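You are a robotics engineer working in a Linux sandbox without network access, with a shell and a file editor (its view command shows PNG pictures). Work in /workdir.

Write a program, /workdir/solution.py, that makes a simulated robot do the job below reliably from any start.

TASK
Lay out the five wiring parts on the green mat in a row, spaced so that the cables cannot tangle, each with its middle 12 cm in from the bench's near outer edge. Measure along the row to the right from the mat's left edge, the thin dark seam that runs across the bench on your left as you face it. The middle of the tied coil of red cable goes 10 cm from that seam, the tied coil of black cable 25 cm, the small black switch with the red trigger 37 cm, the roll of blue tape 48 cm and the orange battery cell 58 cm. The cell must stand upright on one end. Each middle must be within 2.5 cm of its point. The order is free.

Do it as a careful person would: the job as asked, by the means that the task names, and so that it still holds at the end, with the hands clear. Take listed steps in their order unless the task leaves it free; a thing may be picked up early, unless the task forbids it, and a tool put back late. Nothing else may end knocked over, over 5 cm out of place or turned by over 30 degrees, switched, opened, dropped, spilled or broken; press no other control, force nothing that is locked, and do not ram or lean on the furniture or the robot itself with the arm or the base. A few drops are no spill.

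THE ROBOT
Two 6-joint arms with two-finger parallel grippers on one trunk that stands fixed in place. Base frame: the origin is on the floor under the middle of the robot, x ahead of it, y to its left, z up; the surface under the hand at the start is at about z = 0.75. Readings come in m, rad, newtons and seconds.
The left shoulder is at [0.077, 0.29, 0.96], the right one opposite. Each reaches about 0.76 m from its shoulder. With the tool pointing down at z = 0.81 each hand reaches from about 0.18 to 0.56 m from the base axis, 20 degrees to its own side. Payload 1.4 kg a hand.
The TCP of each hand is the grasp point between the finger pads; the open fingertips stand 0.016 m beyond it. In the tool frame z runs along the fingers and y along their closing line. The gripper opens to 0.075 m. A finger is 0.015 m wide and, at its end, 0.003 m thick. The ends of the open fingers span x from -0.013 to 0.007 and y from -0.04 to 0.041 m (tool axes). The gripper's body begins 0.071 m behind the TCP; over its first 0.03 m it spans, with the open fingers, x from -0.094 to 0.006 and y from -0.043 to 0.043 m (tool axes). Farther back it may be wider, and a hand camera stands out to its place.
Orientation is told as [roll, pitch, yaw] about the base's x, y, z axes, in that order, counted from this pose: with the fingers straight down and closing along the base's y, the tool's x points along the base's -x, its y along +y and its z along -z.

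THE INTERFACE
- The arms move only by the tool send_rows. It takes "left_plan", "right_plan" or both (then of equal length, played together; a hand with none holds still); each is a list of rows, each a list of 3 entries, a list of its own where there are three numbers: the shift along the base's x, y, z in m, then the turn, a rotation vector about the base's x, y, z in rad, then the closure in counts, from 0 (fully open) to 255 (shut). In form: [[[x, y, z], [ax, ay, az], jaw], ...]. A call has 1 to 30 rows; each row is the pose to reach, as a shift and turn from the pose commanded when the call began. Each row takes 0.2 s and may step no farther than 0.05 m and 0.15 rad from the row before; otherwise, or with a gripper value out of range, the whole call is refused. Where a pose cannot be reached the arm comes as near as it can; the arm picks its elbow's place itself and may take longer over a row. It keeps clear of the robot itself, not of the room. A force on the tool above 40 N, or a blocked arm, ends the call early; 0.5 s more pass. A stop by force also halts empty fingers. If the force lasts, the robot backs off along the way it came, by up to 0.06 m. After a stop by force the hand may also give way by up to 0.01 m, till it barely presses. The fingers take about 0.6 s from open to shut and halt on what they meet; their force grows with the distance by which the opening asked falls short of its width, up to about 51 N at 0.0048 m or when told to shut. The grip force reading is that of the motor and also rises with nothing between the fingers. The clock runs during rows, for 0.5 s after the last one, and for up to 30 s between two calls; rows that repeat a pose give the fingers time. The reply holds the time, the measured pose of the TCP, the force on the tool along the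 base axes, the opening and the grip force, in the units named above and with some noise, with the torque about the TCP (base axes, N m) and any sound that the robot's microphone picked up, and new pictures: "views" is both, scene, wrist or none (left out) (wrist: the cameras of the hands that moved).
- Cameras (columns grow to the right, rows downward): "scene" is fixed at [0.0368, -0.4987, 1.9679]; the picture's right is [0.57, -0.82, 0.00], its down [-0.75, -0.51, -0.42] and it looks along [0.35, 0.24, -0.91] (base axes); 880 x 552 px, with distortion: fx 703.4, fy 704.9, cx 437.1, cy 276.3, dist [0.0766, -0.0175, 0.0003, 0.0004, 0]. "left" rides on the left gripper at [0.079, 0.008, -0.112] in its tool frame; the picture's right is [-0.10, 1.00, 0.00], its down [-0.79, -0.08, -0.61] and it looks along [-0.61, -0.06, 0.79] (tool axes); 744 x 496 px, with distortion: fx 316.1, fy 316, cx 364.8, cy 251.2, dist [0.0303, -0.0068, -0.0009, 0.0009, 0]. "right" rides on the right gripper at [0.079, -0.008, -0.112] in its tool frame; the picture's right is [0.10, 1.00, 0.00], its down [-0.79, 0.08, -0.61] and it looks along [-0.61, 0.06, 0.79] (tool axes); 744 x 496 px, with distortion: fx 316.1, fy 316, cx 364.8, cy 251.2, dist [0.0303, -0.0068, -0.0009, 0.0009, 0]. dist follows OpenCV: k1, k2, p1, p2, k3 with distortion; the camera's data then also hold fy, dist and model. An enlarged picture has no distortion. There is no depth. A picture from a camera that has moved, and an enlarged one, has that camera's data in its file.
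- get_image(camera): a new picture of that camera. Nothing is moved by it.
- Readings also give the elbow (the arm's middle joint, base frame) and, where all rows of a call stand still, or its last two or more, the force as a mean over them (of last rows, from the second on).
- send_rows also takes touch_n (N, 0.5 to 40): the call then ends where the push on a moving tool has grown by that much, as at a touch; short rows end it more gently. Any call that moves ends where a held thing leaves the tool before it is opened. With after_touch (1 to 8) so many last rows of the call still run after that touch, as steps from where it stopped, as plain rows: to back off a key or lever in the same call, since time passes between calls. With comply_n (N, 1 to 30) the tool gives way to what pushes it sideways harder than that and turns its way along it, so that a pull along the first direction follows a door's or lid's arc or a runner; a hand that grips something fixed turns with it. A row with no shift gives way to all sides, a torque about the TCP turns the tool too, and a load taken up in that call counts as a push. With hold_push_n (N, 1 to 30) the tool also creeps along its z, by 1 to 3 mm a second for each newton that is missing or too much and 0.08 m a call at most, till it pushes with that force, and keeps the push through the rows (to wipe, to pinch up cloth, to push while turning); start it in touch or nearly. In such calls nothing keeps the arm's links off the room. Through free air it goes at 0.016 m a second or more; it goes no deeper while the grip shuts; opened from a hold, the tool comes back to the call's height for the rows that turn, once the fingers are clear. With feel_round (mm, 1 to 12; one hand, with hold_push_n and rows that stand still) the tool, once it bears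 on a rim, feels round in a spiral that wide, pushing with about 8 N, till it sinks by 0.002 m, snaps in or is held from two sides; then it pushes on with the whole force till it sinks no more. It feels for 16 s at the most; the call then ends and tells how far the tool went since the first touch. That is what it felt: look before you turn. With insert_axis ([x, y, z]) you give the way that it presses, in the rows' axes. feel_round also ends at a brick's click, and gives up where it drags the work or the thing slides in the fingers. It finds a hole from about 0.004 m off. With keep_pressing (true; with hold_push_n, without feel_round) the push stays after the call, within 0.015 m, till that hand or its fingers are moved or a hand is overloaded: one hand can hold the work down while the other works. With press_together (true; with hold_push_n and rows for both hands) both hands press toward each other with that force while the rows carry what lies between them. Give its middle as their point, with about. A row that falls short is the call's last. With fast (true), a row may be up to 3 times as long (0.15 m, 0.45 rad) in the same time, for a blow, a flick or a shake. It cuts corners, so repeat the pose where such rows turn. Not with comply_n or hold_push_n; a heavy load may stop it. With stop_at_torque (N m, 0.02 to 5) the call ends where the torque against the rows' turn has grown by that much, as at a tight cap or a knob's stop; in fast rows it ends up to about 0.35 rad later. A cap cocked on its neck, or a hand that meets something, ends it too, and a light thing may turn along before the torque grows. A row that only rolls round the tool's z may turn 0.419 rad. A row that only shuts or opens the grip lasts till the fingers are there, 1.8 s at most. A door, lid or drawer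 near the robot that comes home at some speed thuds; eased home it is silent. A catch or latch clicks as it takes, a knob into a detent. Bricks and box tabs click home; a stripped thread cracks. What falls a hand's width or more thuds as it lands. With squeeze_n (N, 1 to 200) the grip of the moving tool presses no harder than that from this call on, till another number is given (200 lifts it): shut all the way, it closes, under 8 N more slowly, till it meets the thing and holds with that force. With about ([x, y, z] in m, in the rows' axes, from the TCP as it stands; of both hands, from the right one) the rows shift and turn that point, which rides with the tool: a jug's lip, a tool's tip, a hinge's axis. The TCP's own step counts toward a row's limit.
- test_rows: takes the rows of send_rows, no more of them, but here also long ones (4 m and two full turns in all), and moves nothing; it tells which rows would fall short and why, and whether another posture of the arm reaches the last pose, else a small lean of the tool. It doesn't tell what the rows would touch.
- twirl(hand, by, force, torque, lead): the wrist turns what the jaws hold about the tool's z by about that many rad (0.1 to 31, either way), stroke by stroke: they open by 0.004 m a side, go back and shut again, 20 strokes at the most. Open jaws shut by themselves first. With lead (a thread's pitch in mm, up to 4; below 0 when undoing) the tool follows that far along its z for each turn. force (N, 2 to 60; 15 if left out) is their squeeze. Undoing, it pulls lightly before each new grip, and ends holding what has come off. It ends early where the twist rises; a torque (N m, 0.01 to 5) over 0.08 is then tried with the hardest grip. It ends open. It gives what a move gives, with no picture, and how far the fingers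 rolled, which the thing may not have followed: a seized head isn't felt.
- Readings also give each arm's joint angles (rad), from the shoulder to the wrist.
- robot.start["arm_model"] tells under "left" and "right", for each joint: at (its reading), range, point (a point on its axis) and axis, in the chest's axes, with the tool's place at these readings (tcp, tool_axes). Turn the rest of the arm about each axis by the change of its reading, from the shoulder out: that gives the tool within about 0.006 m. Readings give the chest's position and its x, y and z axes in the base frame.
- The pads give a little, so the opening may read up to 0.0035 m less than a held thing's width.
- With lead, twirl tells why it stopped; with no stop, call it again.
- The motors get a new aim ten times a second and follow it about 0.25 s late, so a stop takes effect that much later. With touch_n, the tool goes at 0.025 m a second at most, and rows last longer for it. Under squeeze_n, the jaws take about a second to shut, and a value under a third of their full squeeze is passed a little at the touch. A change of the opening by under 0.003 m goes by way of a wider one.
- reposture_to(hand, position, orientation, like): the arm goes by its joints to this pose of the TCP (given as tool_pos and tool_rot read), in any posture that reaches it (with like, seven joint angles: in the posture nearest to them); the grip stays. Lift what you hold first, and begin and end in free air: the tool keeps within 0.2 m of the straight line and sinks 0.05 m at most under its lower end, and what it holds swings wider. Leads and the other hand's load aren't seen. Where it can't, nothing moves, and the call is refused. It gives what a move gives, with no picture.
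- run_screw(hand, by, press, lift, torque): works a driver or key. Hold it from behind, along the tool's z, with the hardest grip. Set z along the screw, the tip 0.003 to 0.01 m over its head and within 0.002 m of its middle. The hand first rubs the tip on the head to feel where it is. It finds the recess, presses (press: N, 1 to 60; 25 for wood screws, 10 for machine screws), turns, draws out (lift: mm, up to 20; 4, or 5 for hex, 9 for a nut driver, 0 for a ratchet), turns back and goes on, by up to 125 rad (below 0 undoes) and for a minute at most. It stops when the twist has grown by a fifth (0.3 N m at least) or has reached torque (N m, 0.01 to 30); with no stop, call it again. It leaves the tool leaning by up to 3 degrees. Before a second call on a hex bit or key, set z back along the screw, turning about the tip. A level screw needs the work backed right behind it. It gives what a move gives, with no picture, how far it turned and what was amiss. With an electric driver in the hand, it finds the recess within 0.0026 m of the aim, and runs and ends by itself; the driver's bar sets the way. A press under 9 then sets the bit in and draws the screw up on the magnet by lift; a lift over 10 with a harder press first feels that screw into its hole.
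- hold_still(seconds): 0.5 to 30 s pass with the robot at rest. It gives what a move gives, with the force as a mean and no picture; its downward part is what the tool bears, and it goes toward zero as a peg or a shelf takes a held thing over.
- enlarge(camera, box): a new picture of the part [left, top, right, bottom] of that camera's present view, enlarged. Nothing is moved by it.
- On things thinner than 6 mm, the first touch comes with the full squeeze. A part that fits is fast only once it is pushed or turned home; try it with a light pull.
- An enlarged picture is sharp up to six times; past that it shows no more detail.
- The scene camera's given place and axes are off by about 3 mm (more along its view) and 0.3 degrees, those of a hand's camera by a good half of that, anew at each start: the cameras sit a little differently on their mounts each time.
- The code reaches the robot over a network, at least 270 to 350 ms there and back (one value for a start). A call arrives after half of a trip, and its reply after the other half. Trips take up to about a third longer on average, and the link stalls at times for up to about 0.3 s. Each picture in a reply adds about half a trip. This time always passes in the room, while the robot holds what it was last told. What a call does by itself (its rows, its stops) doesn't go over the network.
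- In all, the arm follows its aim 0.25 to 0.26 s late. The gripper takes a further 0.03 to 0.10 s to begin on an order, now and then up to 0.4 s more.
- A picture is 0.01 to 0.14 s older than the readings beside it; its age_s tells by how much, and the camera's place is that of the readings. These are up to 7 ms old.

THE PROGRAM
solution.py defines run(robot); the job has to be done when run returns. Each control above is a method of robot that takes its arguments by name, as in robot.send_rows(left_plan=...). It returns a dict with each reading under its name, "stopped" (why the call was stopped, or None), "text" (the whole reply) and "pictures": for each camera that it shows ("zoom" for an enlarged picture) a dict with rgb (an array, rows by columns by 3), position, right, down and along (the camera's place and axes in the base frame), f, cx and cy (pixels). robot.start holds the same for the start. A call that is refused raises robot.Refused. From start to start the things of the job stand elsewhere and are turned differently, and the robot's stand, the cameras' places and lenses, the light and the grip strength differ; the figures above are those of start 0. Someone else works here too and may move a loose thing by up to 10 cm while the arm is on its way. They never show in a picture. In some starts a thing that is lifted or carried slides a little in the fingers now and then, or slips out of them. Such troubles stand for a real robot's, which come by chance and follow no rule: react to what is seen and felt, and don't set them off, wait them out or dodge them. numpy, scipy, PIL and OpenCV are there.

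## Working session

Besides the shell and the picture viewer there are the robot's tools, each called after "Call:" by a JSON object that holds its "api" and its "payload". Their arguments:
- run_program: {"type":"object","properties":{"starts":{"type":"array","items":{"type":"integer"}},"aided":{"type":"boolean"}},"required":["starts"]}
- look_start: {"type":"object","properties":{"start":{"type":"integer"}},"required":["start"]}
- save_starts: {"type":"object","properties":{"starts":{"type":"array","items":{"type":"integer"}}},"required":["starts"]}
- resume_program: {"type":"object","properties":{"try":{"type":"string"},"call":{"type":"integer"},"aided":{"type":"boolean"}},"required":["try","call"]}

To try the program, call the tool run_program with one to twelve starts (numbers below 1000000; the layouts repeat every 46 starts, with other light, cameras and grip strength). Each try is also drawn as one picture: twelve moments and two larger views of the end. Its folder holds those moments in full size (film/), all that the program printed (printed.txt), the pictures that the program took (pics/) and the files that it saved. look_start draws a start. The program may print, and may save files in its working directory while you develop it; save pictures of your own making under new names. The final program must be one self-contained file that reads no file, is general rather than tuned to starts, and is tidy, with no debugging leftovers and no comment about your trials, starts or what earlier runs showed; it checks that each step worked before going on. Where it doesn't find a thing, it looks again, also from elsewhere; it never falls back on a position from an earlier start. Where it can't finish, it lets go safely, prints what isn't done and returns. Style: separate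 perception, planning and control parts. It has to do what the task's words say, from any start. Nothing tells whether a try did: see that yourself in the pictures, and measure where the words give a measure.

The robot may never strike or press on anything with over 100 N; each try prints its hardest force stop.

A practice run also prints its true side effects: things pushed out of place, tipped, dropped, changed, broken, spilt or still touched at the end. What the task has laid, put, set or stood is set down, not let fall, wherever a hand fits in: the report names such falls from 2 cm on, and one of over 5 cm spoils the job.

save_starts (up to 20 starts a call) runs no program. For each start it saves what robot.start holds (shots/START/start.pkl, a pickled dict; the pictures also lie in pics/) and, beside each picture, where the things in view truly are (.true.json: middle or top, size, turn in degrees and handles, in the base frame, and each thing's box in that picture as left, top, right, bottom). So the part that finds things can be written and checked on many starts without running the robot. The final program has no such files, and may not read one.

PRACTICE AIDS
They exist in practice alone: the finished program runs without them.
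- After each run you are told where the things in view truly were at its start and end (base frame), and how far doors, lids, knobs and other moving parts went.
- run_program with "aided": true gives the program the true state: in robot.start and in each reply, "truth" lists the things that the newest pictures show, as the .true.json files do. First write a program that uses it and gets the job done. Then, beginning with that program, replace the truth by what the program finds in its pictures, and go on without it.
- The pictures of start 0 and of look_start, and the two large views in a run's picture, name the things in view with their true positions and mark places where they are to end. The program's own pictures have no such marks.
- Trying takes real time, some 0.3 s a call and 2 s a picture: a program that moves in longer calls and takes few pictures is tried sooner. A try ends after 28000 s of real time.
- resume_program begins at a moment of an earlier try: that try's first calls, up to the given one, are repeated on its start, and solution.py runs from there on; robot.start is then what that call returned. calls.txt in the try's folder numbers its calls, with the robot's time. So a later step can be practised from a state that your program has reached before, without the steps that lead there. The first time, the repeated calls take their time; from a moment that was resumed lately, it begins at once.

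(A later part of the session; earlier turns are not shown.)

```bash
cd /workdir; cat dev/head.py dev/control.py dev/job.py
```

```text
from dataclasses import dataclass, field

import cv2
import numpy as np
from scipy.ndimage import distance_transform_edt, map_coordinates, uniform_filter1d
from scipy.spatial import cKDTree
from scipy.spatial.transform import Rotation

HANDS = ("left", "right")
MAT_Z = 0.75
UP = np.array([0.0, 0.0, 1.0])
DOWN_POSE = np.diag([-1.0, 1.0, -1.0])

# ----------------------------------------------------------------------------
# Small geometry helpers
# ----------------------------------------------------------------------------


def unit(vectors):
    vectors = np.asarray(vectors, float)
    return vectors / np.maximum(np.linalg.norm(vectors, axis=-1, keepdims=True), 1e-12)


def ramp(values, zero, one):
    return np.clip((values - zero) / (one - zero), 0, 1)


def wrap(angle, period=2 * np.pi):
    return (angle + period / 2) % period - period / 2


def yaw_matrix(angle):
    c, s = np.cos(angle), np.sin(angle)
    return np.array([[c, -s, 0], [s, c, 0], [0, 0, 1.0]])


def make_pose(place, axes=np.eye(3)):
    """One or many poses as 4 x 4 matrices."""
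    place, axes = np.asarray(place, float), np.asarray(axes, float)
    pose = np.zeros(np.broadcast_shapes(place.shape[:-1], axes.shape[:-2]) + (4, 4))
    pose[..., :3, :3], pose[..., :3, 3], pose[..., 3, 3] = axes, place, 1
    return pose


def shifted(pose, shift):
    return make_pose(pose[..., :3, 3] + shift, pose[..., :3, :3])


def transform(pose, points):
    return points @ np.swapaxes(pose[..., :3, :3], -1, -2) + pose[..., None, :3, 3]


def rotation(vector):
    vector = np.asarray(vector, float)
    return Rotation.from_rotvec(vector.reshape(-1, 3)).as_matrix().reshape(vector.shape + (3,))


def pose_step(start, end):
    """The shift and the rotation vector that lead from one pose to another."""
    return end[:3, 3] - start[:3, 3], Rotation.from_matrix(end[:3, :3] @ start[:3, :3].T).as_rotvec()


def signed_angle(a, b, axis):
    return np.arctan2(np.sum(np.cross(a, b) * axis, -1), np.sum(a * b, -1))


def frame_along(direction, down):
    """Camera axes (as columns) that look along a direction."""
    z = unit(direction)
    x = unit(np.cross(down, z))
    return np.stack([x, np.cross(z, x), z], 1)


def meet_height(origin, through, height):
    """Where the line from origin through a point reaches a height."""
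    return origin + (through - origin) * (height - origin[2]) / (through[2] - origin[2])


def round_kernel(diameter):
    size = int(diameter) | 1
    return cv2.getStructuringElement(cv2.MORPH_ELLIPSE, (size, size))


def climb(score, start, steps, rounds=5):
    """Maximise a score by pattern search with halving steps."""
    best, steps = np.array(start, float), np.array(steps, float)
    top = score(best)
    for _ in range(rounds):
        for _ in range(6):
            before = top
            for move in np.diag(steps)[steps != 0]:
                for trial in (best + move, best - move):
                    value = score(trial)
                    if value > top:
                        best, top = trial, value
                        break
            if top == before:
                break
        steps = steps / 2
    return best


def box(xs, ys, zs):
    return np.array([(x, y, z) for x in xs for y in ys for z in zs], float)


def disc(radius, height, corners=16):
    angles = np.linspace(0, 2 * np.pi, corners, endpoint=False)
    return np.stack([radius * np.cos(angles), radius * np.sin(angles), np.full(corners, float(height))], 1)


def ellipse(a, b, angles):
    """Points of a level ellipse and the outward normals there."""
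    c, s, zero = np.cos(angles), np.sin(angles), np.zeros_like(angles)
    return np.stack([a * c, b * s, zero], -1), unit(np.stack([b * c, a * s, zero], -1))


# ----------------------------------------------------------------------------
# The job: the parts, their points and the bench's landmarks
# ----------------------------------------------------------------------------

ROW_DEPTH = 0.12
CELL_RADIUS = 0.009
BEAD_RADIUS = 0.009
TRIGGER = np.array([0.033, 0.003, 0.0])

# Bench coordinates start where the seam meets the near edge: x goes in, y to the left. The seam itself doesn't
# show in the cameras, so it is placed from the three loops of green wire that are fixed beside it.
LOOPS = np.array([(0.264, 0.104, 0.002), (0.138, 0.193, 0.002), (0.275, 0.257, 0.002)])
LOOP_DIAMETER = 0.105
# Other things, such as stacks of circuit boards, stand in this rear part of the bench.
REAR_CELL = 0.002
REAR_XS, REAR_YS = np.arange(0.335, 0.56, REAR_CELL), np.arange(-0.9, 0.3, REAR_CELL)
CLUTTER_HEIGHT = 0.056
COLOURED, BODY, LABEL = 1, 2, 3


@dataclass
class Layer:
    """Convex pieces of a part that are painted alike; depth_point sets the order of painting."""
    paint: int
    pieces: np.ndarray
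    depth_point: tuple = (0.0, 0.0, 0.0)


@dataclass(eq=False)
class Part:
    name: str
    from_seam: float        # its point in the row
    height: float
    radius: float           # how far it reaches out from its middle
    colour: str
    spot_size: float        # the size of its coloured patch
    layers: list            # its shape for matching
    beads: np.ndarray       # its shape for keeping clear
    grip_width: float
    opening: float          # of the fingers, on their way down to it
    wall: tuple = None      # of a ring: the half axes of the wall's middle line
    directed: bool = False
    labelled: bool = False
    topples: bool = False

    def centre_height(self, lying):
        return CELL_RADIUS if lying else self.height / 2


def part_axes(yaw, lying):
    """A part's own axes; a lying cell has its length along the yaw."""
    return yaw_matrix(yaw) @ np.array([[0, 0, 1.0], [0, 1, 0], [-1, 0, 0]]) if lying else yaw_matrix(yaw)


def coil_layers(a, b):
    points, normals = ellipse(a, b, np.linspace(0, 2 * np.pi, 21))
    section = np.array([(out * side, up * end) for out, up in ((0.0062, 0.008), (0.002, 0.0125))
                        for side in (-1, 1) for end in (-1, 1)])
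    rings = points[:, None] + normals[:, None] * section[:, :1] + UP * section[:, 1:]
    return [Layer(COLOURED, np.concatenate([rings[:-1], rings[1:]], 1))]


def drum_layers(radius, height, bare_radius):
    """A coloured cylinder whose ends are bare in the middle."""
    ends = [Layer(0, disc(bare_radius, z)[None], (0, 0, z)) for z in (-height / 2, height / 2)]
    return [Layer(COLOURED, np.vstack([disc(radius, -height / 2), disc(radius, height / 2)])[None])] + ends


def ring_beads(a, b, heights):
    points = ellipse(a, b, np.linspace(0, 2 * np.pi, 36, endpoint=False))[0]
    return np.vstack([points + UP * height for height in heights])


SWITCH_BEADS = np.vstack([box((-0.009, 0, 0.009), (-0.013, -0.004, 0.004, 0.013), (0.001,)),
                          TRIGGER + box((-0.01, 0), (-0.008, 0, 0.008), (0,))])
CELL_BEADS = box((0,), (0,), np.linspace(-0.0245, 0.0245, 9))
SWITCH_LAYERS = [
    Layer(BODY, box((-0.017, 0.017), (-0.021, 0.021), (-0.009, 0.009))[None]),
    Layer(LABEL, box((-0.0124, 0.0084), (-0.0078, 0.017), (0.0102,))[None], (0, 0, 0.01)),
    Layer(COLOURED, TRIGGER + np.vstack([box((-0.0065, 0.0065), (-0.011, 0.011), (-0.003, 0.003)),
                                         box((-0.003, 0.003), (-0.015, 0.015), (-0.003, 0.003)),
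                                         box((-0.003, 0.003), (-0.011, 0.011), (-0.0065, 0.0065))])[None], TRIGGER)]

RED = Part("red coil", 0.10, 0.030, 0.064, "red", 0.08, coil_layers(0.055, 0.028),
           ring_beads(0.055, 0.028, (-0.006, 0.006)), 0.018, 0.042, (0.055, 0.028), directed=True)
BLACK = Part("black coil", 0.25, 0.030, 0.057, "black", 0.075, coil_layers(0.048, 0.0255),
             ring_beads(0.048, 0.0255, (-0.006, 0.006)), 0.017, 0.04, (0.048, 0.0255), directed=True)
SWITCH = Part("switch", 0.37, 0.018, 0.042, "red", 0.018, SWITCH_LAYERS, SWITCH_BEADS, 0.042, 0.072,
              directed=True, labelled=True)
TAPE = Part("tape", 0.48, 0.020, 0.046, "blue", 0.08, drum_layers(0.045, 0.02, 0.032),
            ring_beads(0.0375, 0.0375, (0.001,)), 0.014, 0.044, (0.0375, 0.0375))
CELL = Part("cell", 0.58, 0.065, 0.034, "orange", 0.025, drum_layers(CELL_RADIUS, 0.065, 0.007), CELL_BEADS, 0.018, 0.062,
            topples=True)
PARTS = (RED, BLACK, SWITCH, TAPE, CELL)


# ----------------------------------------------------------------------------
# Control
# ----------------------------------------------------------------------------


class Driver:
    """Moves the hands to true poses, through the calibration."""

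    def __init__(self, robot, world):
        self.robot, self.world, self.reading = robot, world, robot.start
        self.openings = dict.fromkeys(HANDS, FULL_OPENING)

    def pose(self, hand):
        return self.world.calibration.true_pose(hand, read_joints(self.reading, hand))

    def width(self, hand):
        return self.reading[f"{hand}_grip_width"]

    def send(self, hand, steps, **options):
        """Play (shift, turn) steps; gives why they were stopped, or None."""
        jaw = int(round(255 * (1 - self.openings[hand] / FULL_OPENING)))
        rows = [[shift.tolist(), turn.tolist(), jaw] for shift, turn in steps]
        self.reading = self.robot.send_rows(**{f"{hand}_plan": rows}, views="none", **options)
        return self.reading["stopped"]

    def follow(self, hand, way, pace=0.04, **options):
        """Go through true poses at pace metres a row, easing in and out; gives why it was stopped, or None."""
        arm = self.world.arms[hand]
        here = arm.forward(read_joints(self.reading, hand))
        way = np.concatenate([here[None], arm.forward(self.world.calibration.joints_for(hand, np.asarray(way))[0])])
        legs = [pose_step(a, b) for a, b in zip(way, way[1:])]
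        times = np.cumsum([0] + [max(np.linalg.norm(shift) / pace, np.linalg.norm(turn) / min(0.13, 5 * pace), 1e-6)
                                 for shift, turn in legs])
        speeds = np.ones(int(np.ceil(times[-1])) + (times[-1] > 1))
        speeds[[0, -1]] = 0.5
        poses = []
        for time in np.cumsum(speeds) / speeds.sum() * times[-1]:
            leg = min(np.searchsorted(times, time), len(legs)) - 1
            share = (time - times[leg]) / (times[leg + 1] - times[leg])
            poses.append(make_pose(way[leg, :3, 3] + share * legs[leg][0],
                                   rotation(share * legs[leg][1]) @ way[leg, :3, :3]))
        for first in range(0, len(poses), 30):
            stopped = self.send(hand, [pose_step(here, pose) for pose in poses[first:first + 30]], **options)
            if stopped:
                return stopped
            here = poses[min(first + 30, len(poses)) - 1]
        return None

    def settle(self, hand, pose, across, upright, **options):
        """Correct what the soft joints leave between the hand and a pose, to within these distances."""
        for _ in range(3):
            shift, turn = pose_step(self.pose(hand), pose)
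            height_right = abs(shift[2]) < upright
            if height_right and np.linalg.norm(shift[:2]) < across and np.linalg.norm(turn) < 0.035:
                break
            stopped = self.follow(hand, [shifted(pose, -shift[2] * height_right * UP)], 0.015, **options)
            if stopped:
                return stopped
        return None

    def press_down(self, hand, force):
        """Sink till the tool, or what it holds, bears on something with this force."""
        return self.send(hand, [(np.zeros(3), np.zeros(3))] * 7, hold_push_n=force, insert_axis=[0, 0, -1])

    def grip(self, hand, opening, **options):
        self.openings[hand] = opening
        return self.send(hand, [(np.zeros(3), np.zeros(3))] * 2, **options)

    def snap(self, camera):
        """A (reading, camera) pair with a new picture."""
        return {**self.reading, **self.robot.get_image(camera=camera)}, camera


# ----------------------------------------------------------------------------
# The job
# ----------------------------------------------------------------------------

# Survey views as (x, y, tilt, roll, swing, distance). Varied wrist postures bring out the joints' errors.
SURVEY = {
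    "left": [(0.5, 0.55, 0.15, 0, 0, 0.38), (0.5, 0.52, 0.3, -0.7, 0, 0.33), (0.45, 0.15, 0.1, 1.3, 0, 0.33),
             (0.62, 0.08, 0.65, 0, 0, 0.36), (0.42, 0.0, 0.1, 0, 0, 0.36), (0.45, 0.1, 0.2, -1.3, 0.3, 0.33)],
    "right": [(0.42, -0.28, 0.1, 0, 0, 0.36), (0.45, -0.15, 0.1, -1.3, 0, 0.33), (0.62, -0.08, 0.65, 0, 0, 0.36),
              (0.42, 0.0, 0.1, 0, 0, 0.36), (0.45, -0.15, 0.2, 1.3, -0.3, 0.33)]}
SECOND_SURVEY = {
    "left": [(0.45, 0.45, 0.0, 0.5, 0, 0.3), (0.55, 0.65, 0.3, 0, 0, 0.32), (0.6, 0.45, 0.5, 0, 0, 0.3),
             (0.55, 0.22, 0.3, 0.4, 0, 0.3), (0.7, 0.05, 0.8, 0, 0, 0.36), (0.33, 0.12, 0, -0.4, 0, 0.3)],
    "right": [(0.35, -0.42, 0, 0.4, 0, 0.3), (0.55, -0.35, 0.3, 0, 0, 0.3), (0.7, -0.15, 0.8, 0, 0, 0.36),
              (0.52, -0.08, 0.3, -0.4, 0, 0.3), (0.33, -0.12, 0, 0.4, 0, 0.3)]}
NEAREST_EDGE = 0.24
SQUEEZE = 28
MOST_MOVES = 26
MOST_SETBACKS = 11


class Job:
    """Surveys the bench, then moves one part after another, checking each step."""

    def __init__(self, robot):
        self.world = World(robot.start)
        self.driver = Driver(robot, self.world)
        self.views = [(robot.start, hand) for hand in HANDS]
        self.parked = set()
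        self.setbacks = dict.fromkeys(PARTS, 0)

    def room(self):
        return Room(self.world, self.world.layout())

    def go(self, hand, pose):
        """Bring the open hand to a pose, with the other one out of the way; tells whether it got there."""
        for other in set(HANDS) - {hand}:
            self.park(other)
        self.parked.discard(hand)
        return self.travel(hand, pose)

    def travel(self, hand, pose):
        """If something stops the arm, it draws back from there and doesn't go on."""
        gap, way = self.room().travel(hand, self.driver.pose(hand), pose)
        if gap < 0:
            return False
        self.driver.openings[hand] = FULL_OPENING
        if not self.driver.follow(hand, way):
            return True
        self.driver.follow(hand, [shifted(self.driver.pose(hand), [-0.06, 0, 0.01])], 0.02)
        return False

    def park(self, hand):
        side = 1 if hand == "left" else -1
        if hand not in self.parked and self.travel(hand, make_pose([0.2, side * 0.5, 1.0], tool_axes(side * 0.8, 0.0, 0.0))):
            self.parked.add(hand)

    def withdraw(self, hand):
        """Take the fingers straight up from between the parts, then open them and go where the camera sees well."""
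        pose = self.driver.pose(hand)
        hover = self.room().hover(hand, pose)
        above = shifted(pose, (hover[2, 3] - pose[2, 3]) * UP if np.allclose(hover[:2], pose[:2]) else ABOVE * UP)
        self.driver.follow(hand, [above], 0.015)
        self.driver.settle(hand, above, 0.01, 0.008)
        self.driver.openings[hand] = FULL_OPENING
        self.driver.follow(hand, [hover, hover], 0.02)

    def look(self, camera):
        return self.world.update(*self.driver.snap(camera))

    def survey(self):
        """Calibrate and find the bench and the parts, with a second round of views if need be."""
        self.world.calibration["bench"][0] = NEAREST_EDGE
        for stations in (SURVEY, SECOND_SURVEY):
            for hand in HANDS:
                for x, y, *wish in stations[hand]:
                    pose = self.room().look_pose(hand, np.array([x, y, MAT_Z]), *wish)
                    if pose is not None and self.go(hand, pose):
                        self.views.append(self.driver.snap(hand))
            self.park(HANDS[-1])
            self.views.append(self.driver.snap("scene"))
            self.world.survey(self.views)
            if self.world.bench_found and len(self.world.rests) == len(PARTS):
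                break
        return self.world.bench_found

    def hands_by_distance(self, place):
        """The hands, the nearer first; one that is at work already counts as nearer."""
        return sorted(HANDS, key=lambda hand: np.linalg.norm(place[:2] - self.world.arms[hand].base[:2]) +
                      0.12 * (hand in self.parked))

    def look_at(self, hand, place, *wish):
        pose = self.room().look_pose(hand, place, *wish)
        return self.look(hand) if pose is not None and self.go(hand, pose) else set()

    def find(self, part):
        """Look for a part where it should be, from several sides, and then all over the mat."""
        if part in self.world.rests:
            place = self.world.pose_of(part)[:3, 3]
            first, second = self.hands_by_distance(place)
            for hand, *wish in ((first, 0.15, 0, 0, 0.27), (first, 0.4, 0.6, 0, 0.34), (second, 0.4, 0, 0, 0.34)):
                if part in self.look_at(hand, place, *wish):
                    return True
            self.world.rests.pop(part, None)
        for hand in HANDS:
            for x, y, *wish in SECOND_SURVEY[hand]:
                if part in self.look_at(hand, np.array([x, y, MAT_Z]), *wish):
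                    return True
        return False

    def approach(self, move):
        """Hover over the grasp and look; gives the move as planned from that last look, or None."""
        to_point = np.linalg.norm(move.outcome[:3, 3] - self.world.point_of(move.part)) < 0.001
        looked_aside = False
        for _ in range(4):
            if not self.go(move.hand, self.room().hover(move.hand, move.grasp)):
                return None
            if move.part not in self.look(move.hand) and not looked_aside:
                looked_aside = True
                move = self.find(move.part) and replan(self.room(), move, to_point)
                if not move:
                    return None
                continue
            before, move = move, replan(self.room(), move, to_point)
            if move is None:
                return None
            shift, turn = pose_step(before.grasp, move.grasp)
            if np.linalg.norm(shift) < 0.02 and np.linalg.norm(turn) < 0.45:
                return move
        return None

    def descend(self, move):
        """Lower the fingers to the grasp; tells whether they got there without meeting anything."""
        driver, hand = self.driver, move.hand
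        driver.openings[hand] = move.opening
        above = shifted(move.grasp, ABOVE * UP)
        if driver.follow(hand, [above], 0.012) or driver.settle(hand, above, 0.003, 0.008):
            return False
        driver.follow(hand, [move.grasp], 0.008, touch_n=16)
        if driver.pose(hand)[2, 3] > move.grasp[2, 3] + 0.015:
            return False
        driver.settle(hand, move.grasp, 0.0025, 0.0025, touch_n=16)
        return driver.pose(hand)[2, 3] < move.grasp[2, 3] + 0.007

    def holds(self, move):
        return -0.008 < self.driver.width(move.hand) - move.part.grip_width < 0.012

    def carry(self, move):
        """Grip, lift, carry and set down; tells whether the part stayed in the fingers."""
        driver, hand = self.driver, move.hand
        driver.grip(hand, 0.0, squeeze_n=SQUEEZE)
        if not self.holds(move):
            return False
        offset = np.linalg.inv(move.grasp) @ driver.pose(hand)
        way, release = move.way @ offset, move.release @ offset
        legs = (lambda: driver.follow(hand, way[:1], 0.012), lambda: driver.settle(hand, way[0], 0.01, 0.005),
                lambda: driver.follow(hand, way, 0.02 if move.part.topples else 0.03),
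                lambda: driver.settle(hand, way[-1], 0.004, 0.01))
        for leg in legs:
            if leg() or not self.holds(move):
                self.world.expect(move.part, driver.pose(hand) @ np.linalg.inv(move.release) @ move.outcome)
                if self.holds(move):
                    self.set_down(hand, release[2, 3])
                return False
        self.set_down(hand, release[2, 3])
        self.world.expect(move.part, move.outcome)
        return True

    def set_down(self, hand, height):
        """Lower the hand till what it holds bears on the mat; height is where that should happen."""
        pose = self.driver.pose(hand)
        self.driver.follow(hand, [shifted(pose, (height - pose[2, 3]) * UP)], 0.008, touch_n=16)
        self.driver.press_down(hand, 2)

    def drag(self, move):
        stopped = self.driver.follow(move.hand, move.way, 0.015)
        drawn = self.driver.pose(move.hand)[:3, 3] - move.release[:3, 3]
        self.world.expect(move.part, shifted(move.outcome, drawn))
        return not stopped

    def perform(self, planned):
        """Carry out one move and look at what came of it."""
        part = planned.part
        move = self.approach(planned)
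        done = False
        if move:
            done = self.descend(move) and (self.carry(move) if move.opening else self.drag(move))
            if move.opening:
                self.driver.grip(move.hand, move.opening)
            self.withdraw(move.hand)
            if part not in self.look(move.hand):
                self.find(part)
        self.setbacks[part] += 1 if done else 2

    def waiting(self):
        """The parts that are not yet near enough to their points; each try at a part makes this more lenient."""
        return [part for part in PARTS if self.world.miss(part) > min(0.011 + 0.002 * self.setbacks[part], 0.019)]

    def inspect(self):
        """Look at every part once more, and at the bench with both hands away."""
        shown = set()
        for part in sorted(self.world.rests, key=lambda part: part.from_seam, reverse="left" in self.parked):
            if part not in shown and part in self.world.rests:
                place = self.world.pose_of(part)[:3, 3]
                shown |= self.look_at(self.hands_by_distance(place)[0], place, 0.1, 0, 0, 0.3)
                if part not in shown:
                    self.find(part)
        for hand in HANDS:
            self.park(hand)
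        self.look("scene")

    def lay_out(self):
        inspected = False
        for _ in range(MOST_MOVES):
            waiting = [part for part in self.waiting() if part in self.world.rests and self.setbacks[part] < MOST_SETBACKS]
            move = choose_move(self.room(), waiting, self.setbacks) if waiting else None
            if move:
                self.perform(move)
                inspected = False
            elif inspected:
                return
            else:
                for part in set(PARTS) - set(self.world.rests):
                    self.find(part)
                self.inspect()
                inspected = True

    def finish(self):
        """Take both hands away and say how things stand."""
        for hand in HANDS:
            self.park(hand)
        if not self.world.bench_found:
            print("Not done: the bench's edge and the place of the seam were not found.")
            return
        undone = [part.name for part in PARTS if self.world.miss(part) > 0.022]
        print(f"Not done: {', '.join(undone)}." if undone else "All five parts are at their points.")


def run(robot):
    job = Job(robot)
    if job.survey():
        job.lay_out()
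    job.finish()
```

```bash
cd /workdir; cat dev/world.py dev/moves.py
```

```text
@dataclass
class Rest:
    """How a part is believed to rest: at which spot, turned how, and whether a picture has shown it there."""
    spot: int
    yaw: float
    lying: bool
    seen: bool = True


def largest_cluster(points, radius):
    """Which of the points lie around the one that has the most neighbours."""
    points = np.asarray(points)
    near = np.linalg.norm(points[:, None] - points, axis=-1) < radius
    return near[near.sum(1).argmax()]


class World:
    """What the pictures so far tell about the robot, the bench and the parts."""

    def __init__(self, start):
        chest = make_pose(start["chest position"], np.transpose(start["chest axes"]))
        self.arms = {hand: Arm(start["arm_model"][hand], chest) for hand in HANDS}
        self.calibration = Calibration(self.arms)
        self.rests = {}
        self.bench_found = False
        self.bare_votes = np.zeros((len(REAR_XS), len(REAR_YS)), int)
        self.clutter_distance = np.zeros(self.bare_votes.shape)

    def pose_of(self, part):
        rest = self.rests[part]
        return make_pose(self.calibration.spot(rest.spot), part_axes(rest.yaw, rest.lying))

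    def layout(self):
        return {part: self.pose_of(part) for part in self.rests}

    def point_of(self, part):
        """Where the part's middle belongs."""
        return transform(self.calibration.bench, np.array([[ROW_DEPTH, -part.from_seam, part.height / 2]]))[0]

    def miss(self, part):
        """How far the part is from its point; endless if it is lost or lies on its side."""
        if part not in self.rests or self.rests[part].lying:
            return np.inf
        return float(np.linalg.norm((self.pose_of(part)[:3, 3] - self.point_of(part))[:2]))

    def map_clutter(self, pictures):
        """Note what the pictures show of the rear; whatever is neither bare mat nor beside a part is clutter."""
        grid = transform(self.calibration.bench, box(REAR_XS, REAR_YS, (0,))).reshape(self.bare_votes.shape + (3,))
        for picture in pictures:
            shown, bare = find_bare_mat(picture, grid, REAR_CELL)
            self.bare_votes += 3 * bare - shown
        for part, pose in self.layout().items():
            beads = transform(pose, part.beads) * [1, 1, 0] + MAT_Z * UP
            self.bare_votes[cKDTree(beads).query(grid, distance_upper_bound=0.04)[0] < 0.032] = 1000
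        clutter = cv2.morphologyEx((self.bare_votes <= 0).astype(np.uint8), cv2.MORPH_OPEN, round_kernel(0.016 / REAR_CELL))
        self.clutter_distance = distance_transform_edt(1 - clutter) * REAR_CELL

    def expect(self, part, pose):
        """Note where the part should now be, till a picture shows it."""
        centre = np.append(pose[:2, 3], MAT_Z + part.height / 2)
        self.rests[part] = Rest(self.calibration.add_spot(centre), np.arctan2(-pose[0, 1], pose[1, 1]), False, False)

    def develop(self, reading, camera):
        """The shot and the picture of one camera in a reading, placed by the present calibration."""
        data = reading["pictures"][camera]
        axes = Rotation.from_matrix(np.stack([data["right"], data["down"], data["along"]], 1)).as_matrix()
        shot = Shot(camera, make_pose(data["position"], axes))
        if camera in HANDS:
            shot = Shot(camera, np.linalg.inv(read_pose(reading, camera)) @ shot.mount, read_joints(reading, camera))
        hidden = [ball for hand in HANDS if hand != camera
                  for ball in zip(*self.arms[hand].balls(self.calibration.true_pose(hand, read_joints(reading, hand))))]
        return shot, Picture(camera, data, self.calibration.camera_poses([shot])[0], hidden)

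    def record(self, number, picture, target, place, blur):
        """Add a bearing; blur is how well the target's place is defined."""
        spread = np.hypot(0.002, blur / np.linalg.norm(place - picture.position))
        self.calibration.bearings.append(Bearing(number, target, picture.bearing(place), spread))

    def search(self, picture, part, slack):
        """Look for a part on the whole mat; slack allows for the camera's error."""
        edge, depth = self.calibration["bench"][0], 0.54 if part.wall else 0.42
        xs, ys = np.arange(edge - 0.04 - slack, edge + depth + 0.04 + slack, 0.003), np.arange(-0.68, 0.58, 0.003)
        return find_part(picture, part, xs, ys, lambda found: -slack < found.centre[0] - edge < depth + slack)

    def survey(self, views):
        """Start afresh from (reading, camera) pairs: a rough pass, then a fine one with the cameras corrected."""
        self.calibration = Calibration(self.arms)
        for slack, tolerances in ((0.08, (100, 30, 10, 5, 2.5)), (0.02, (10, 5, 2.5))):
            shots, pictures = zip(*[self.develop(*view) for view in views])
            self.calibration.shots, self.calibration.bearings, self.rests = list(shots), [], {}
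            edges = self.survey_edge(pictures, slack)
            for part in PARTS:
                self.survey_part(pictures, part, slack)
            self.calibration.solve(tolerances)
        self.bench_found = edges >= 2 and self.survey_loops([self.develop(*view)[1] for view in views])
        self.calibration.solve((5, 2.5, 2.5))
        if self.bench_found:
            self.map_clutter([self.develop(*view)[1] for view in views])

    def survey_part(self, pictures, part, slack):
        sightings = [(number, self.search(picture, part, slack)) for number, picture in enumerate(pictures)]
        sightings = [(number, found) for number, found in sightings if found]
        if not sightings:
            return
        agreeing = largest_cluster([found.centre[:2] for _, found in sightings], slack + 0.01)
        sightings = [sighting for sighting, agrees in zip(sightings, agreeing) if agrees]
        if len(sightings) < 2:
            return
        best = max((found for _, found in sightings), key=lambda found: found.quality * found.visible)
        self.rests[part] = Rest(self.calibration.add_spot(best.centre), best.yaw, best.lying)
        for number, found in sightings:
            if found.lying == best.lying:
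                self.record(number, pictures[number], self.rests[part].spot, found.centre, 0.001)

    def survey_edge(self, pictures, slack):
        """Record the near edge; gives the number of pictures that agree on it."""
        edge = self.calibration["bench"][0]
        lines = [(number, find_edge(picture, edge - slack, edge + slack)) for number, picture in enumerate(pictures)]
        lines = [(number, line) for number, line in lines if line is not None]
        if not lines:
            return 0
        agreeing = largest_cluster([line.mean(0)[:1] for _, line in lines], slack + 0.01)
        for (number, line), agrees in zip(lines, agreeing):
            for point in line if agrees else ():
                self.record(number, pictures[number], "edge", point, 0.0015)
        self.calibration["bench"][0] = np.median([line[:, 0] for _, line in lines])
        return int(agreeing.sum())

    def survey_loops(self, pictures):
        """Record the wire loops, if at least two of them agree on where the seam is."""
        bench = self.calibration.bench
        xs, ys = np.arange(bench[0, 3], bench[0, 3] + 0.42, 0.0015), np.arange(0.1, 0.95, 0.0015)
        votes = []
        for number, picture in enumerate(pictures):
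            for place in find_loops(picture, xs, ys):
                for loop, corner in enumerate(transform(np.linalg.inv(bench), place[None]) - LOOPS):
                    if abs(corner[0]) < 0.02:
                        votes.append((corner[1], number, loop, place))
        groups = [[vote for vote in votes if abs(vote[0] - other[0]) < 0.02] for other in votes]
        best = max(groups, key=lambda group: (len({vote[2] for vote in group}), len(group)), default=[])
        if len({vote[2] for vote in best}) < 2 or len(best) < 3:
            return False
        self.calibration["bench"][:2] += bench[:2, 1] * np.median([vote[0] for vote in best])
        for _, number, loop, place in best:
            self.record(number, pictures[number], ("loop", loop), place, 0.003)
        return True

    def update(self, reading, camera):
        """Take in one more picture; gives the parts that it shows."""
        shot, picture = self.develop(reading, camera)
        self.calibration.shots.append(shot)
        shown = set()
        for part in PARTS:
            found = self.recognise(picture, part)
            if found is None:
                continue
            rest = self.rests.get(part)
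            limit = 0.005 + 0.012 * np.linalg.norm(found.centre - picture.position)
            if rest is None or not rest.seen or rest.lying != found.lying or \
                    np.linalg.norm(np.cross(unit(found.centre - picture.position),
                                            self.pose_of(part)[:3, 3] - found.centre)) > limit:
                rest = self.rests[part] = Rest(self.calibration.add_spot(found.centre), found.yaw, found.lying)
            if np.linalg.norm(found.centre - picture.position) < 0.3:
                rest.yaw = found.yaw
            self.record(len(self.calibration.shots) - 1, picture, rest.spot, found.centre, 0.001)
            shown.add(part)
        self.calibration.solve()
        self.map_clutter([picture])
        return shown

    def recognise(self, picture, part):
        """The part in a picture: where it is believed to be or, if that place is in view and empty, elsewhere."""
        if part not in self.rests:
            return self.search(picture, part, 0.01)
        pose = self.pose_of(part)
        in_view = picture.shows(transform(pose, part.beads))
        if in_view < 0.6:
            return None
        xs, ys = (np.arange(middle - 0.12, middle + 0.12, 0.003) for middle in pose[:2, 3])
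        found = find_part(picture, part, xs, ys, lambda near: np.linalg.norm(near.centre[:2] - pose[:2, 3]) < 0.04)
        return found or (self.search(picture, part, 0.01) if in_view > 0.9 else None)


@dataclass
class Move:
    """One hand's plan to bring a part elsewhere: tool poses for taking, carrying and leaving it."""
    part: Part
    hand: str
    opening: float
    grasp: np.ndarray
    way: np.ndarray
    release: np.ndarray
    outcome: np.ndarray
    cost: float


def crowding(gap):
    """The cost of having little room; endless where there is none."""
    return np.where(gap > 0.002, np.maximum(0.02 / np.maximum(gap, 0.002) - 1, 0), np.inf)


def straining(reach):
    """The cost of being near the arm's limits; endless beyond them."""
    return np.where(reach > 0, (1 - reach) ** 2, np.inf)


def grip_places(part, pose):
    """Where the pads can meet a part: points, level closing directions and how much less good each is."""
    centre, angles = pose[:3, 3], np.linspace(0, 2 * np.pi, 24, endpoint=False)
    if part.wall:
        points, normals = ellipse(*part.wall, angles)
        costs = 25 * (np.linalg.norm(points, axis=1) - part.wall[1])
        points, normals = transform(pose, points), normals @ pose[:3, :3].T
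    elif part.topples and pose[2, 2] > 0.5:
        normals = ellipse(1, 1, angles[:12])[1]
        points, costs = np.tile(centre + 0.013 * UP, (12, 1)), np.zeros(12)
    else:
        points, normals, costs = (centre + 0.012 * part.topples * pose[:3, 2])[None], pose[None, :3, 1], np.zeros(1)
    return points, normals, costs


def grasps_of(part, pose):
    """Tool poses that hold a part, with their costs."""
    points, normals, costs = grip_places(part, pose)
    tilts = np.radians(np.arange(-50, 51, 5 if len(points) == 1 else 10))
    place, flip, tilt = box(range(len(points)), (-0.5, 0.5), tilts).T
    place = place.astype(int)
    axes = tool_axes(np.arctan2(normals[place, 1], normals[place, 0]) + flip * np.pi, tilt, 0.0)
    poses = make_pose(points[place] - axes @ PAD, axes)
    lowest = transform(poses, finger_points(0.0))[..., 2].min(-1)
    return shifted(poses, np.maximum(MAT_Z + 0.004 - lowest, 0)[:, None] * UP), costs[place] + 1.5 * tilt ** 2


def plan_way(room, part, hand, grasp, release):
    """The cheapest way to carry a part, low and around the others if there is room: (cost, tool poses)."""
    held = transform(np.linalg.inv(grasp) @ room.layout[part], part.beads)
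    aside = unit(np.cross(UP, release[:3, 3] - grasp[:3, 3]))
    shares = np.linspace(0, 1, 25)
    bow = np.clip(np.minimum(shares, 1 - shares) * 3.5, 0, 1)[:, None]
    options = [(lift_cost + 5 * abs(detour), lift, detour) for lift, lift_cost in LIFTS[part.topples]
               for detour in (0, -0.04, 0.04, -0.08, 0.08, -0.13, 0.13, -0.19, 0.19)]
    best = (np.inf, None)
    for cost, lift, detour in sorted(options):
        if cost + 0.3 >= best[0]:
            break
        way = shifted(line_of(grasp, release, len(shares)), lift * UP + bow * detour * aside)
        beads = transform(way, held)
        over_bench = transform(room.to_bench, way[:, :3, 3])[:, 0] + 0.1 * (bow[:, 0] < 1)
        if beads[..., 2].min() < MAT_Z + BEAD_RADIUS + 0.008 or over_bench.min() < 0.05:
            continue
        cost += 0.5 * straining(room.reach(hand, way).min() + 0.05)
        if cost < best[0]:
            gaps = np.minimum(room.hand_gap(hand, way, part.grip_width, part), room.gap(beads, BEAD_RADIUS, part))
            cost += crowding(gaps.min() + 0.004 * (gaps.min() > 0.004))
        if cost < best[0]:
            best = (cost, way)
    return best


def plan_carry(room, part, hand, target, near=None):
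    """The best way for a hand to pick a part up and set it down at a target, or None; near favours one grasp."""
    poses = [room.layout[part]]
    if poses[0][2, 2] < 0.5:
        poses.append(poses[0] @ make_pose(np.zeros(3), np.diag([1.0, -1, -1])))
    moves = [carry_from(Room(room.world, {**room.layout, part: pose}), part, hand, target, near) for pose in poses]
    return min(filter(None, moves), key=lambda move: move.cost, default=None)


def carry_from(room, part, hand, target, near):
    pose, opening = room.layout[part], part.opening
    grasps, costs = grasps_of(part, pose)
    if near is not None:
        costs = costs + 0.25 * np.linalg.norm(grasps[:, :3, :3] - near[:3, :3], axis=(1, 2))
    costs = costs + straining(room.reach(hand, grasps))
    grasps, costs = grasps[costs < np.inf], costs[costs < np.inf]
    if not len(grasps):
        return None
    outcomes = make_pose(target, rotation(np.linspace(0, 2 * np.pi, 24, endpoint=False)[:, None] * UP))
    releases = outcomes[None] @ np.linalg.inv(pose) @ grasps[:, None]
    turns = np.linalg.norm(releases[..., :3, :3] - grasps[:, None, :3, :3], axis=(2, 3))
    pair_costs = straining(room.reach(hand, releases)) + 0.12 * turns ** 2 + room.row_costs(part, outcomes)
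    shortlist = np.argsort(costs + pair_costs.min(1))[:120]
    costs[np.setdiff1d(np.arange(len(costs)), shortlist)] = np.inf
    costs[shortlist] += crowding(room.approach_gap(hand, grasps[shortlist], opening))
    best = None
    for index in np.argsort(costs + pair_costs.min(1))[:14]:
        totals = costs[index] + pair_costs[index]
        if totals.min() >= (best.cost - 0.3 if best else np.inf):
            break
        totals = totals + crowding(room.approach_gap(hand, releases[index], opening, part))
        for choice in np.argsort(totals)[:3]:
            if totals[choice] >= (best.cost - 0.3 if best else np.inf):
                break
            cost, way = plan_way(room, part, hand, grasps[index], releases[index, choice])
            if totals[choice] + cost < (best.cost if best else np.inf):
                best = Move(part, hand, opening, grasps[index], way, releases[index, choice], outcomes[choice],
                            totals[choice] + cost)
    return best


def plan_hook(room, part, hand, near=None):
    """The best way to put the shut fingertips into a ring's hole: (cost, tool pose)."""
    centre = room.layout[part][:3, 3]
    outward = unit((centre - room.world.arms[hand].base) * [1, 1, 0])
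    swing, tilt, roll = np.radians(box((-15, 0, 15), range(20, 71, 5), range(-90, 91, 15))).T
    axes = tool_axes(np.arctan2(outward[1], outward[0]) + swing, tilt, roll)
    fingers = transform(make_pose(np.zeros(3), axes), finger_points(0.0))
    lowest = fingers[np.arange(len(axes)), fingers[..., 2].argmin(1)]
    tips = axes[:, :, 2] * FINGERTIP * [1, 1, 0] + lowest * UP
    ahead, bite = box(np.arange(-0.016, 0.017, 0.004), (0,), (0.7, 0.5, 0.3))[:, [0, 2]].T
    places = np.append(centre[:2], MAT_Z) + ahead[:, None] * outward + (1 - bite[:, None]) * part.height * UP
    poses = make_pose(places[:, None] - tips, axes).reshape(-1, 4, 4)
    costs = (2 * tilt ** 2 + 0.3 * roll ** 2 + swing ** 2 + 4 * (0.7 - bite[:, None])).ravel()
    if near is not None:
        costs = costs + 0.5 * np.linalg.norm(poses[:, :3, :3] - near[:3, :3], axis=(1, 2))
    costs = costs + straining(room.reach(hand, poses))
    shortlist = np.flatnonzero(costs < np.inf)
    if not len(shortlist):
        return np.inf, None
    into_ring = room.trees[part].query(transform(poses[shortlist], finger_points(0.0)[:60]))[0].min(-1) - BEAD_RADIUS
    costs = costs[shortlist] + np.where(into_ring > -0.001, ramp(into_ring, 0.005, -0.001), np.inf)
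    order = np.argsort(costs)[:150]
    poses = poses[shortlist[order]]
    costs = costs[order] + 0.5 * crowding(room.approach_gap(hand, poses, 0.0, part))
    return costs.min(), poses[costs.argmin()]


def plan_drag(room, part, hand, near=None):
    """The best way to draw a ring nearer with the fingertips in its hole, or None."""
    pose, best = room.layout[part], None
    bases = np.array([arm.base[:2] for arm in room.world.arms.values()])
    home = bases[np.linalg.norm(bases - room.world.point_of(part)[:2], axis=1).argmin()]
    before = np.linalg.norm(bases - pose[:2, 3], axis=1).min()
    hook_cost, hook = plan_hook(room, part, hand, near) if before > 0.56 else (np.inf, None)
    if hook_cost == np.inf:
        return None
    backward = -unit(hook[:3, 2] * [1, 1, 0])
    for turn, length, _ in box(np.radians(range(-45, 46, 15)), (0.05, 0.08, 0.11, 0.14, 0.17, 0.2), (0,)):
        shifts = np.linspace(0, length, 10)[:, None] * (yaw_matrix(turn) @ backward)
        way, ring = shifted(hook, shifts * (1 + 0.008 / length)), shifted(pose, shifts)
        after = np.linalg.norm(bases - ring[-1, :2, 3], axis=1).min()
        cost = hook_cost + turn ** 2 + 25 * max(np.linalg.norm(ring[-1, :2, 3] - home) - 0.52, 0) + 2 * length
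        if after > before - 0.035 or room.reach(hand, way).min() <= 0 or (best and cost >= best.cost):
            continue
        gaps = np.minimum(room.hand_gap(hand, way, 0.0, part), room.gap(transform(ring, part.beads), BEAD_RADIUS, part))
        cost += crowding(gaps[1:].min()) + 2 * crowding(gaps[-1] / 2)
        if cost < (best.cost if best else np.inf):
            best = Move(part, hand, 0.0, hook, way, way[-1], ring[-1], cost)
    return best


def plan_aside(room, part, hand, waiting, near=None):
    """A move of a part to a free place from which it, or another waiting part, can go to its point; or None."""
    world, start = room.world, room.layout[part][:3, 3]
    places = transform(world.calibration.bench, box(np.arange(0.06, 0.31, 0.04), np.arange(-0.8, 0.0, 0.04), (part.height / 2,)))
    spans = np.array([np.linalg.norm(places[:, :2] - arm.base[:2], axis=1) for arm in world.arms.values()])
    home = np.argmin([np.linalg.norm(world.point_of(part)[:2] - arm.base[:2]) for arm in world.arms.values()])
    costs = 10 * (np.maximum(spans[HANDS.index(hand)] - 0.45, 0) + np.maximum(spans[home] - 0.45, 0))
    costs += 2 * np.linalg.norm(places - start, axis=1) + 2 * crowding(room.gap(places[:, None], part.radius + 0.01, part))
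    for other in PARTS:
        if other is not part:
            costs += 3 * ramp(np.linalg.norm(places - world.point_of(other), axis=1) - part.radius - other.radius, 0.04, -0.01)
    costs[np.linalg.norm(places - start, axis=1) < 0.05] = np.inf
    for index in np.argsort(costs)[:6]:
        move = plan_carry(room, part, hand, places[index], near) if costs[index] < np.inf else None
        if move is None:
            continue
        after = Room(world, {**room.layout, part: move.outcome})
        if any(plan_carry(after, other, name, world.point_of(other)) for other in waiting for name in HANDS):
            move.cost += costs[index]
            return move
    return None


def choose_move(room, waiting, setbacks):
    """The next move: a part to its point if that is easy, else what makes that possible; None if there is none."""
    def burden(move):
        return move.cost + 0.7 * setbacks[move.part] + 0.8 * move.part.topples

    def options(planner, parts):
        return [move for part in parts for hand in HANDS if (move := planner(part, hand))]

    moves = options(lambda part, hand: plan_carry(room, part, hand, room.world.point_of(part)), waiting)
    if not any(move.cost < 3 for move in moves):
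        for move in options(lambda part, hand: plan_drag(room, part, hand), [part for part in waiting if part.wall]):
            move.cost += 2
            moves.append(move)
    if not any(move.cost < 7 for move in moves):
        for move in options(lambda part, hand: plan_aside(room, part, hand, waiting), waiting):
            move.cost += 4
            moves.append(move)
    if not moves:
        moves = options(lambda part, hand: plan_aside(room, part, hand, waiting), set(room.layout) - set(waiting))
    return min(moves, key=burden, default=None)


def replan(room, move, to_point):
    """The same kind of move from what is known now, with a like grasp if that still suits; or None."""
    if move.opening == 0:
        return plan_drag(room, move.part, move.hand, move.grasp)
    target = room.world.point_of(move.part) if to_point else move.outcome[:3, 3]
    return plan_carry(room, move.part, move.hand, target, move.grasp)
```

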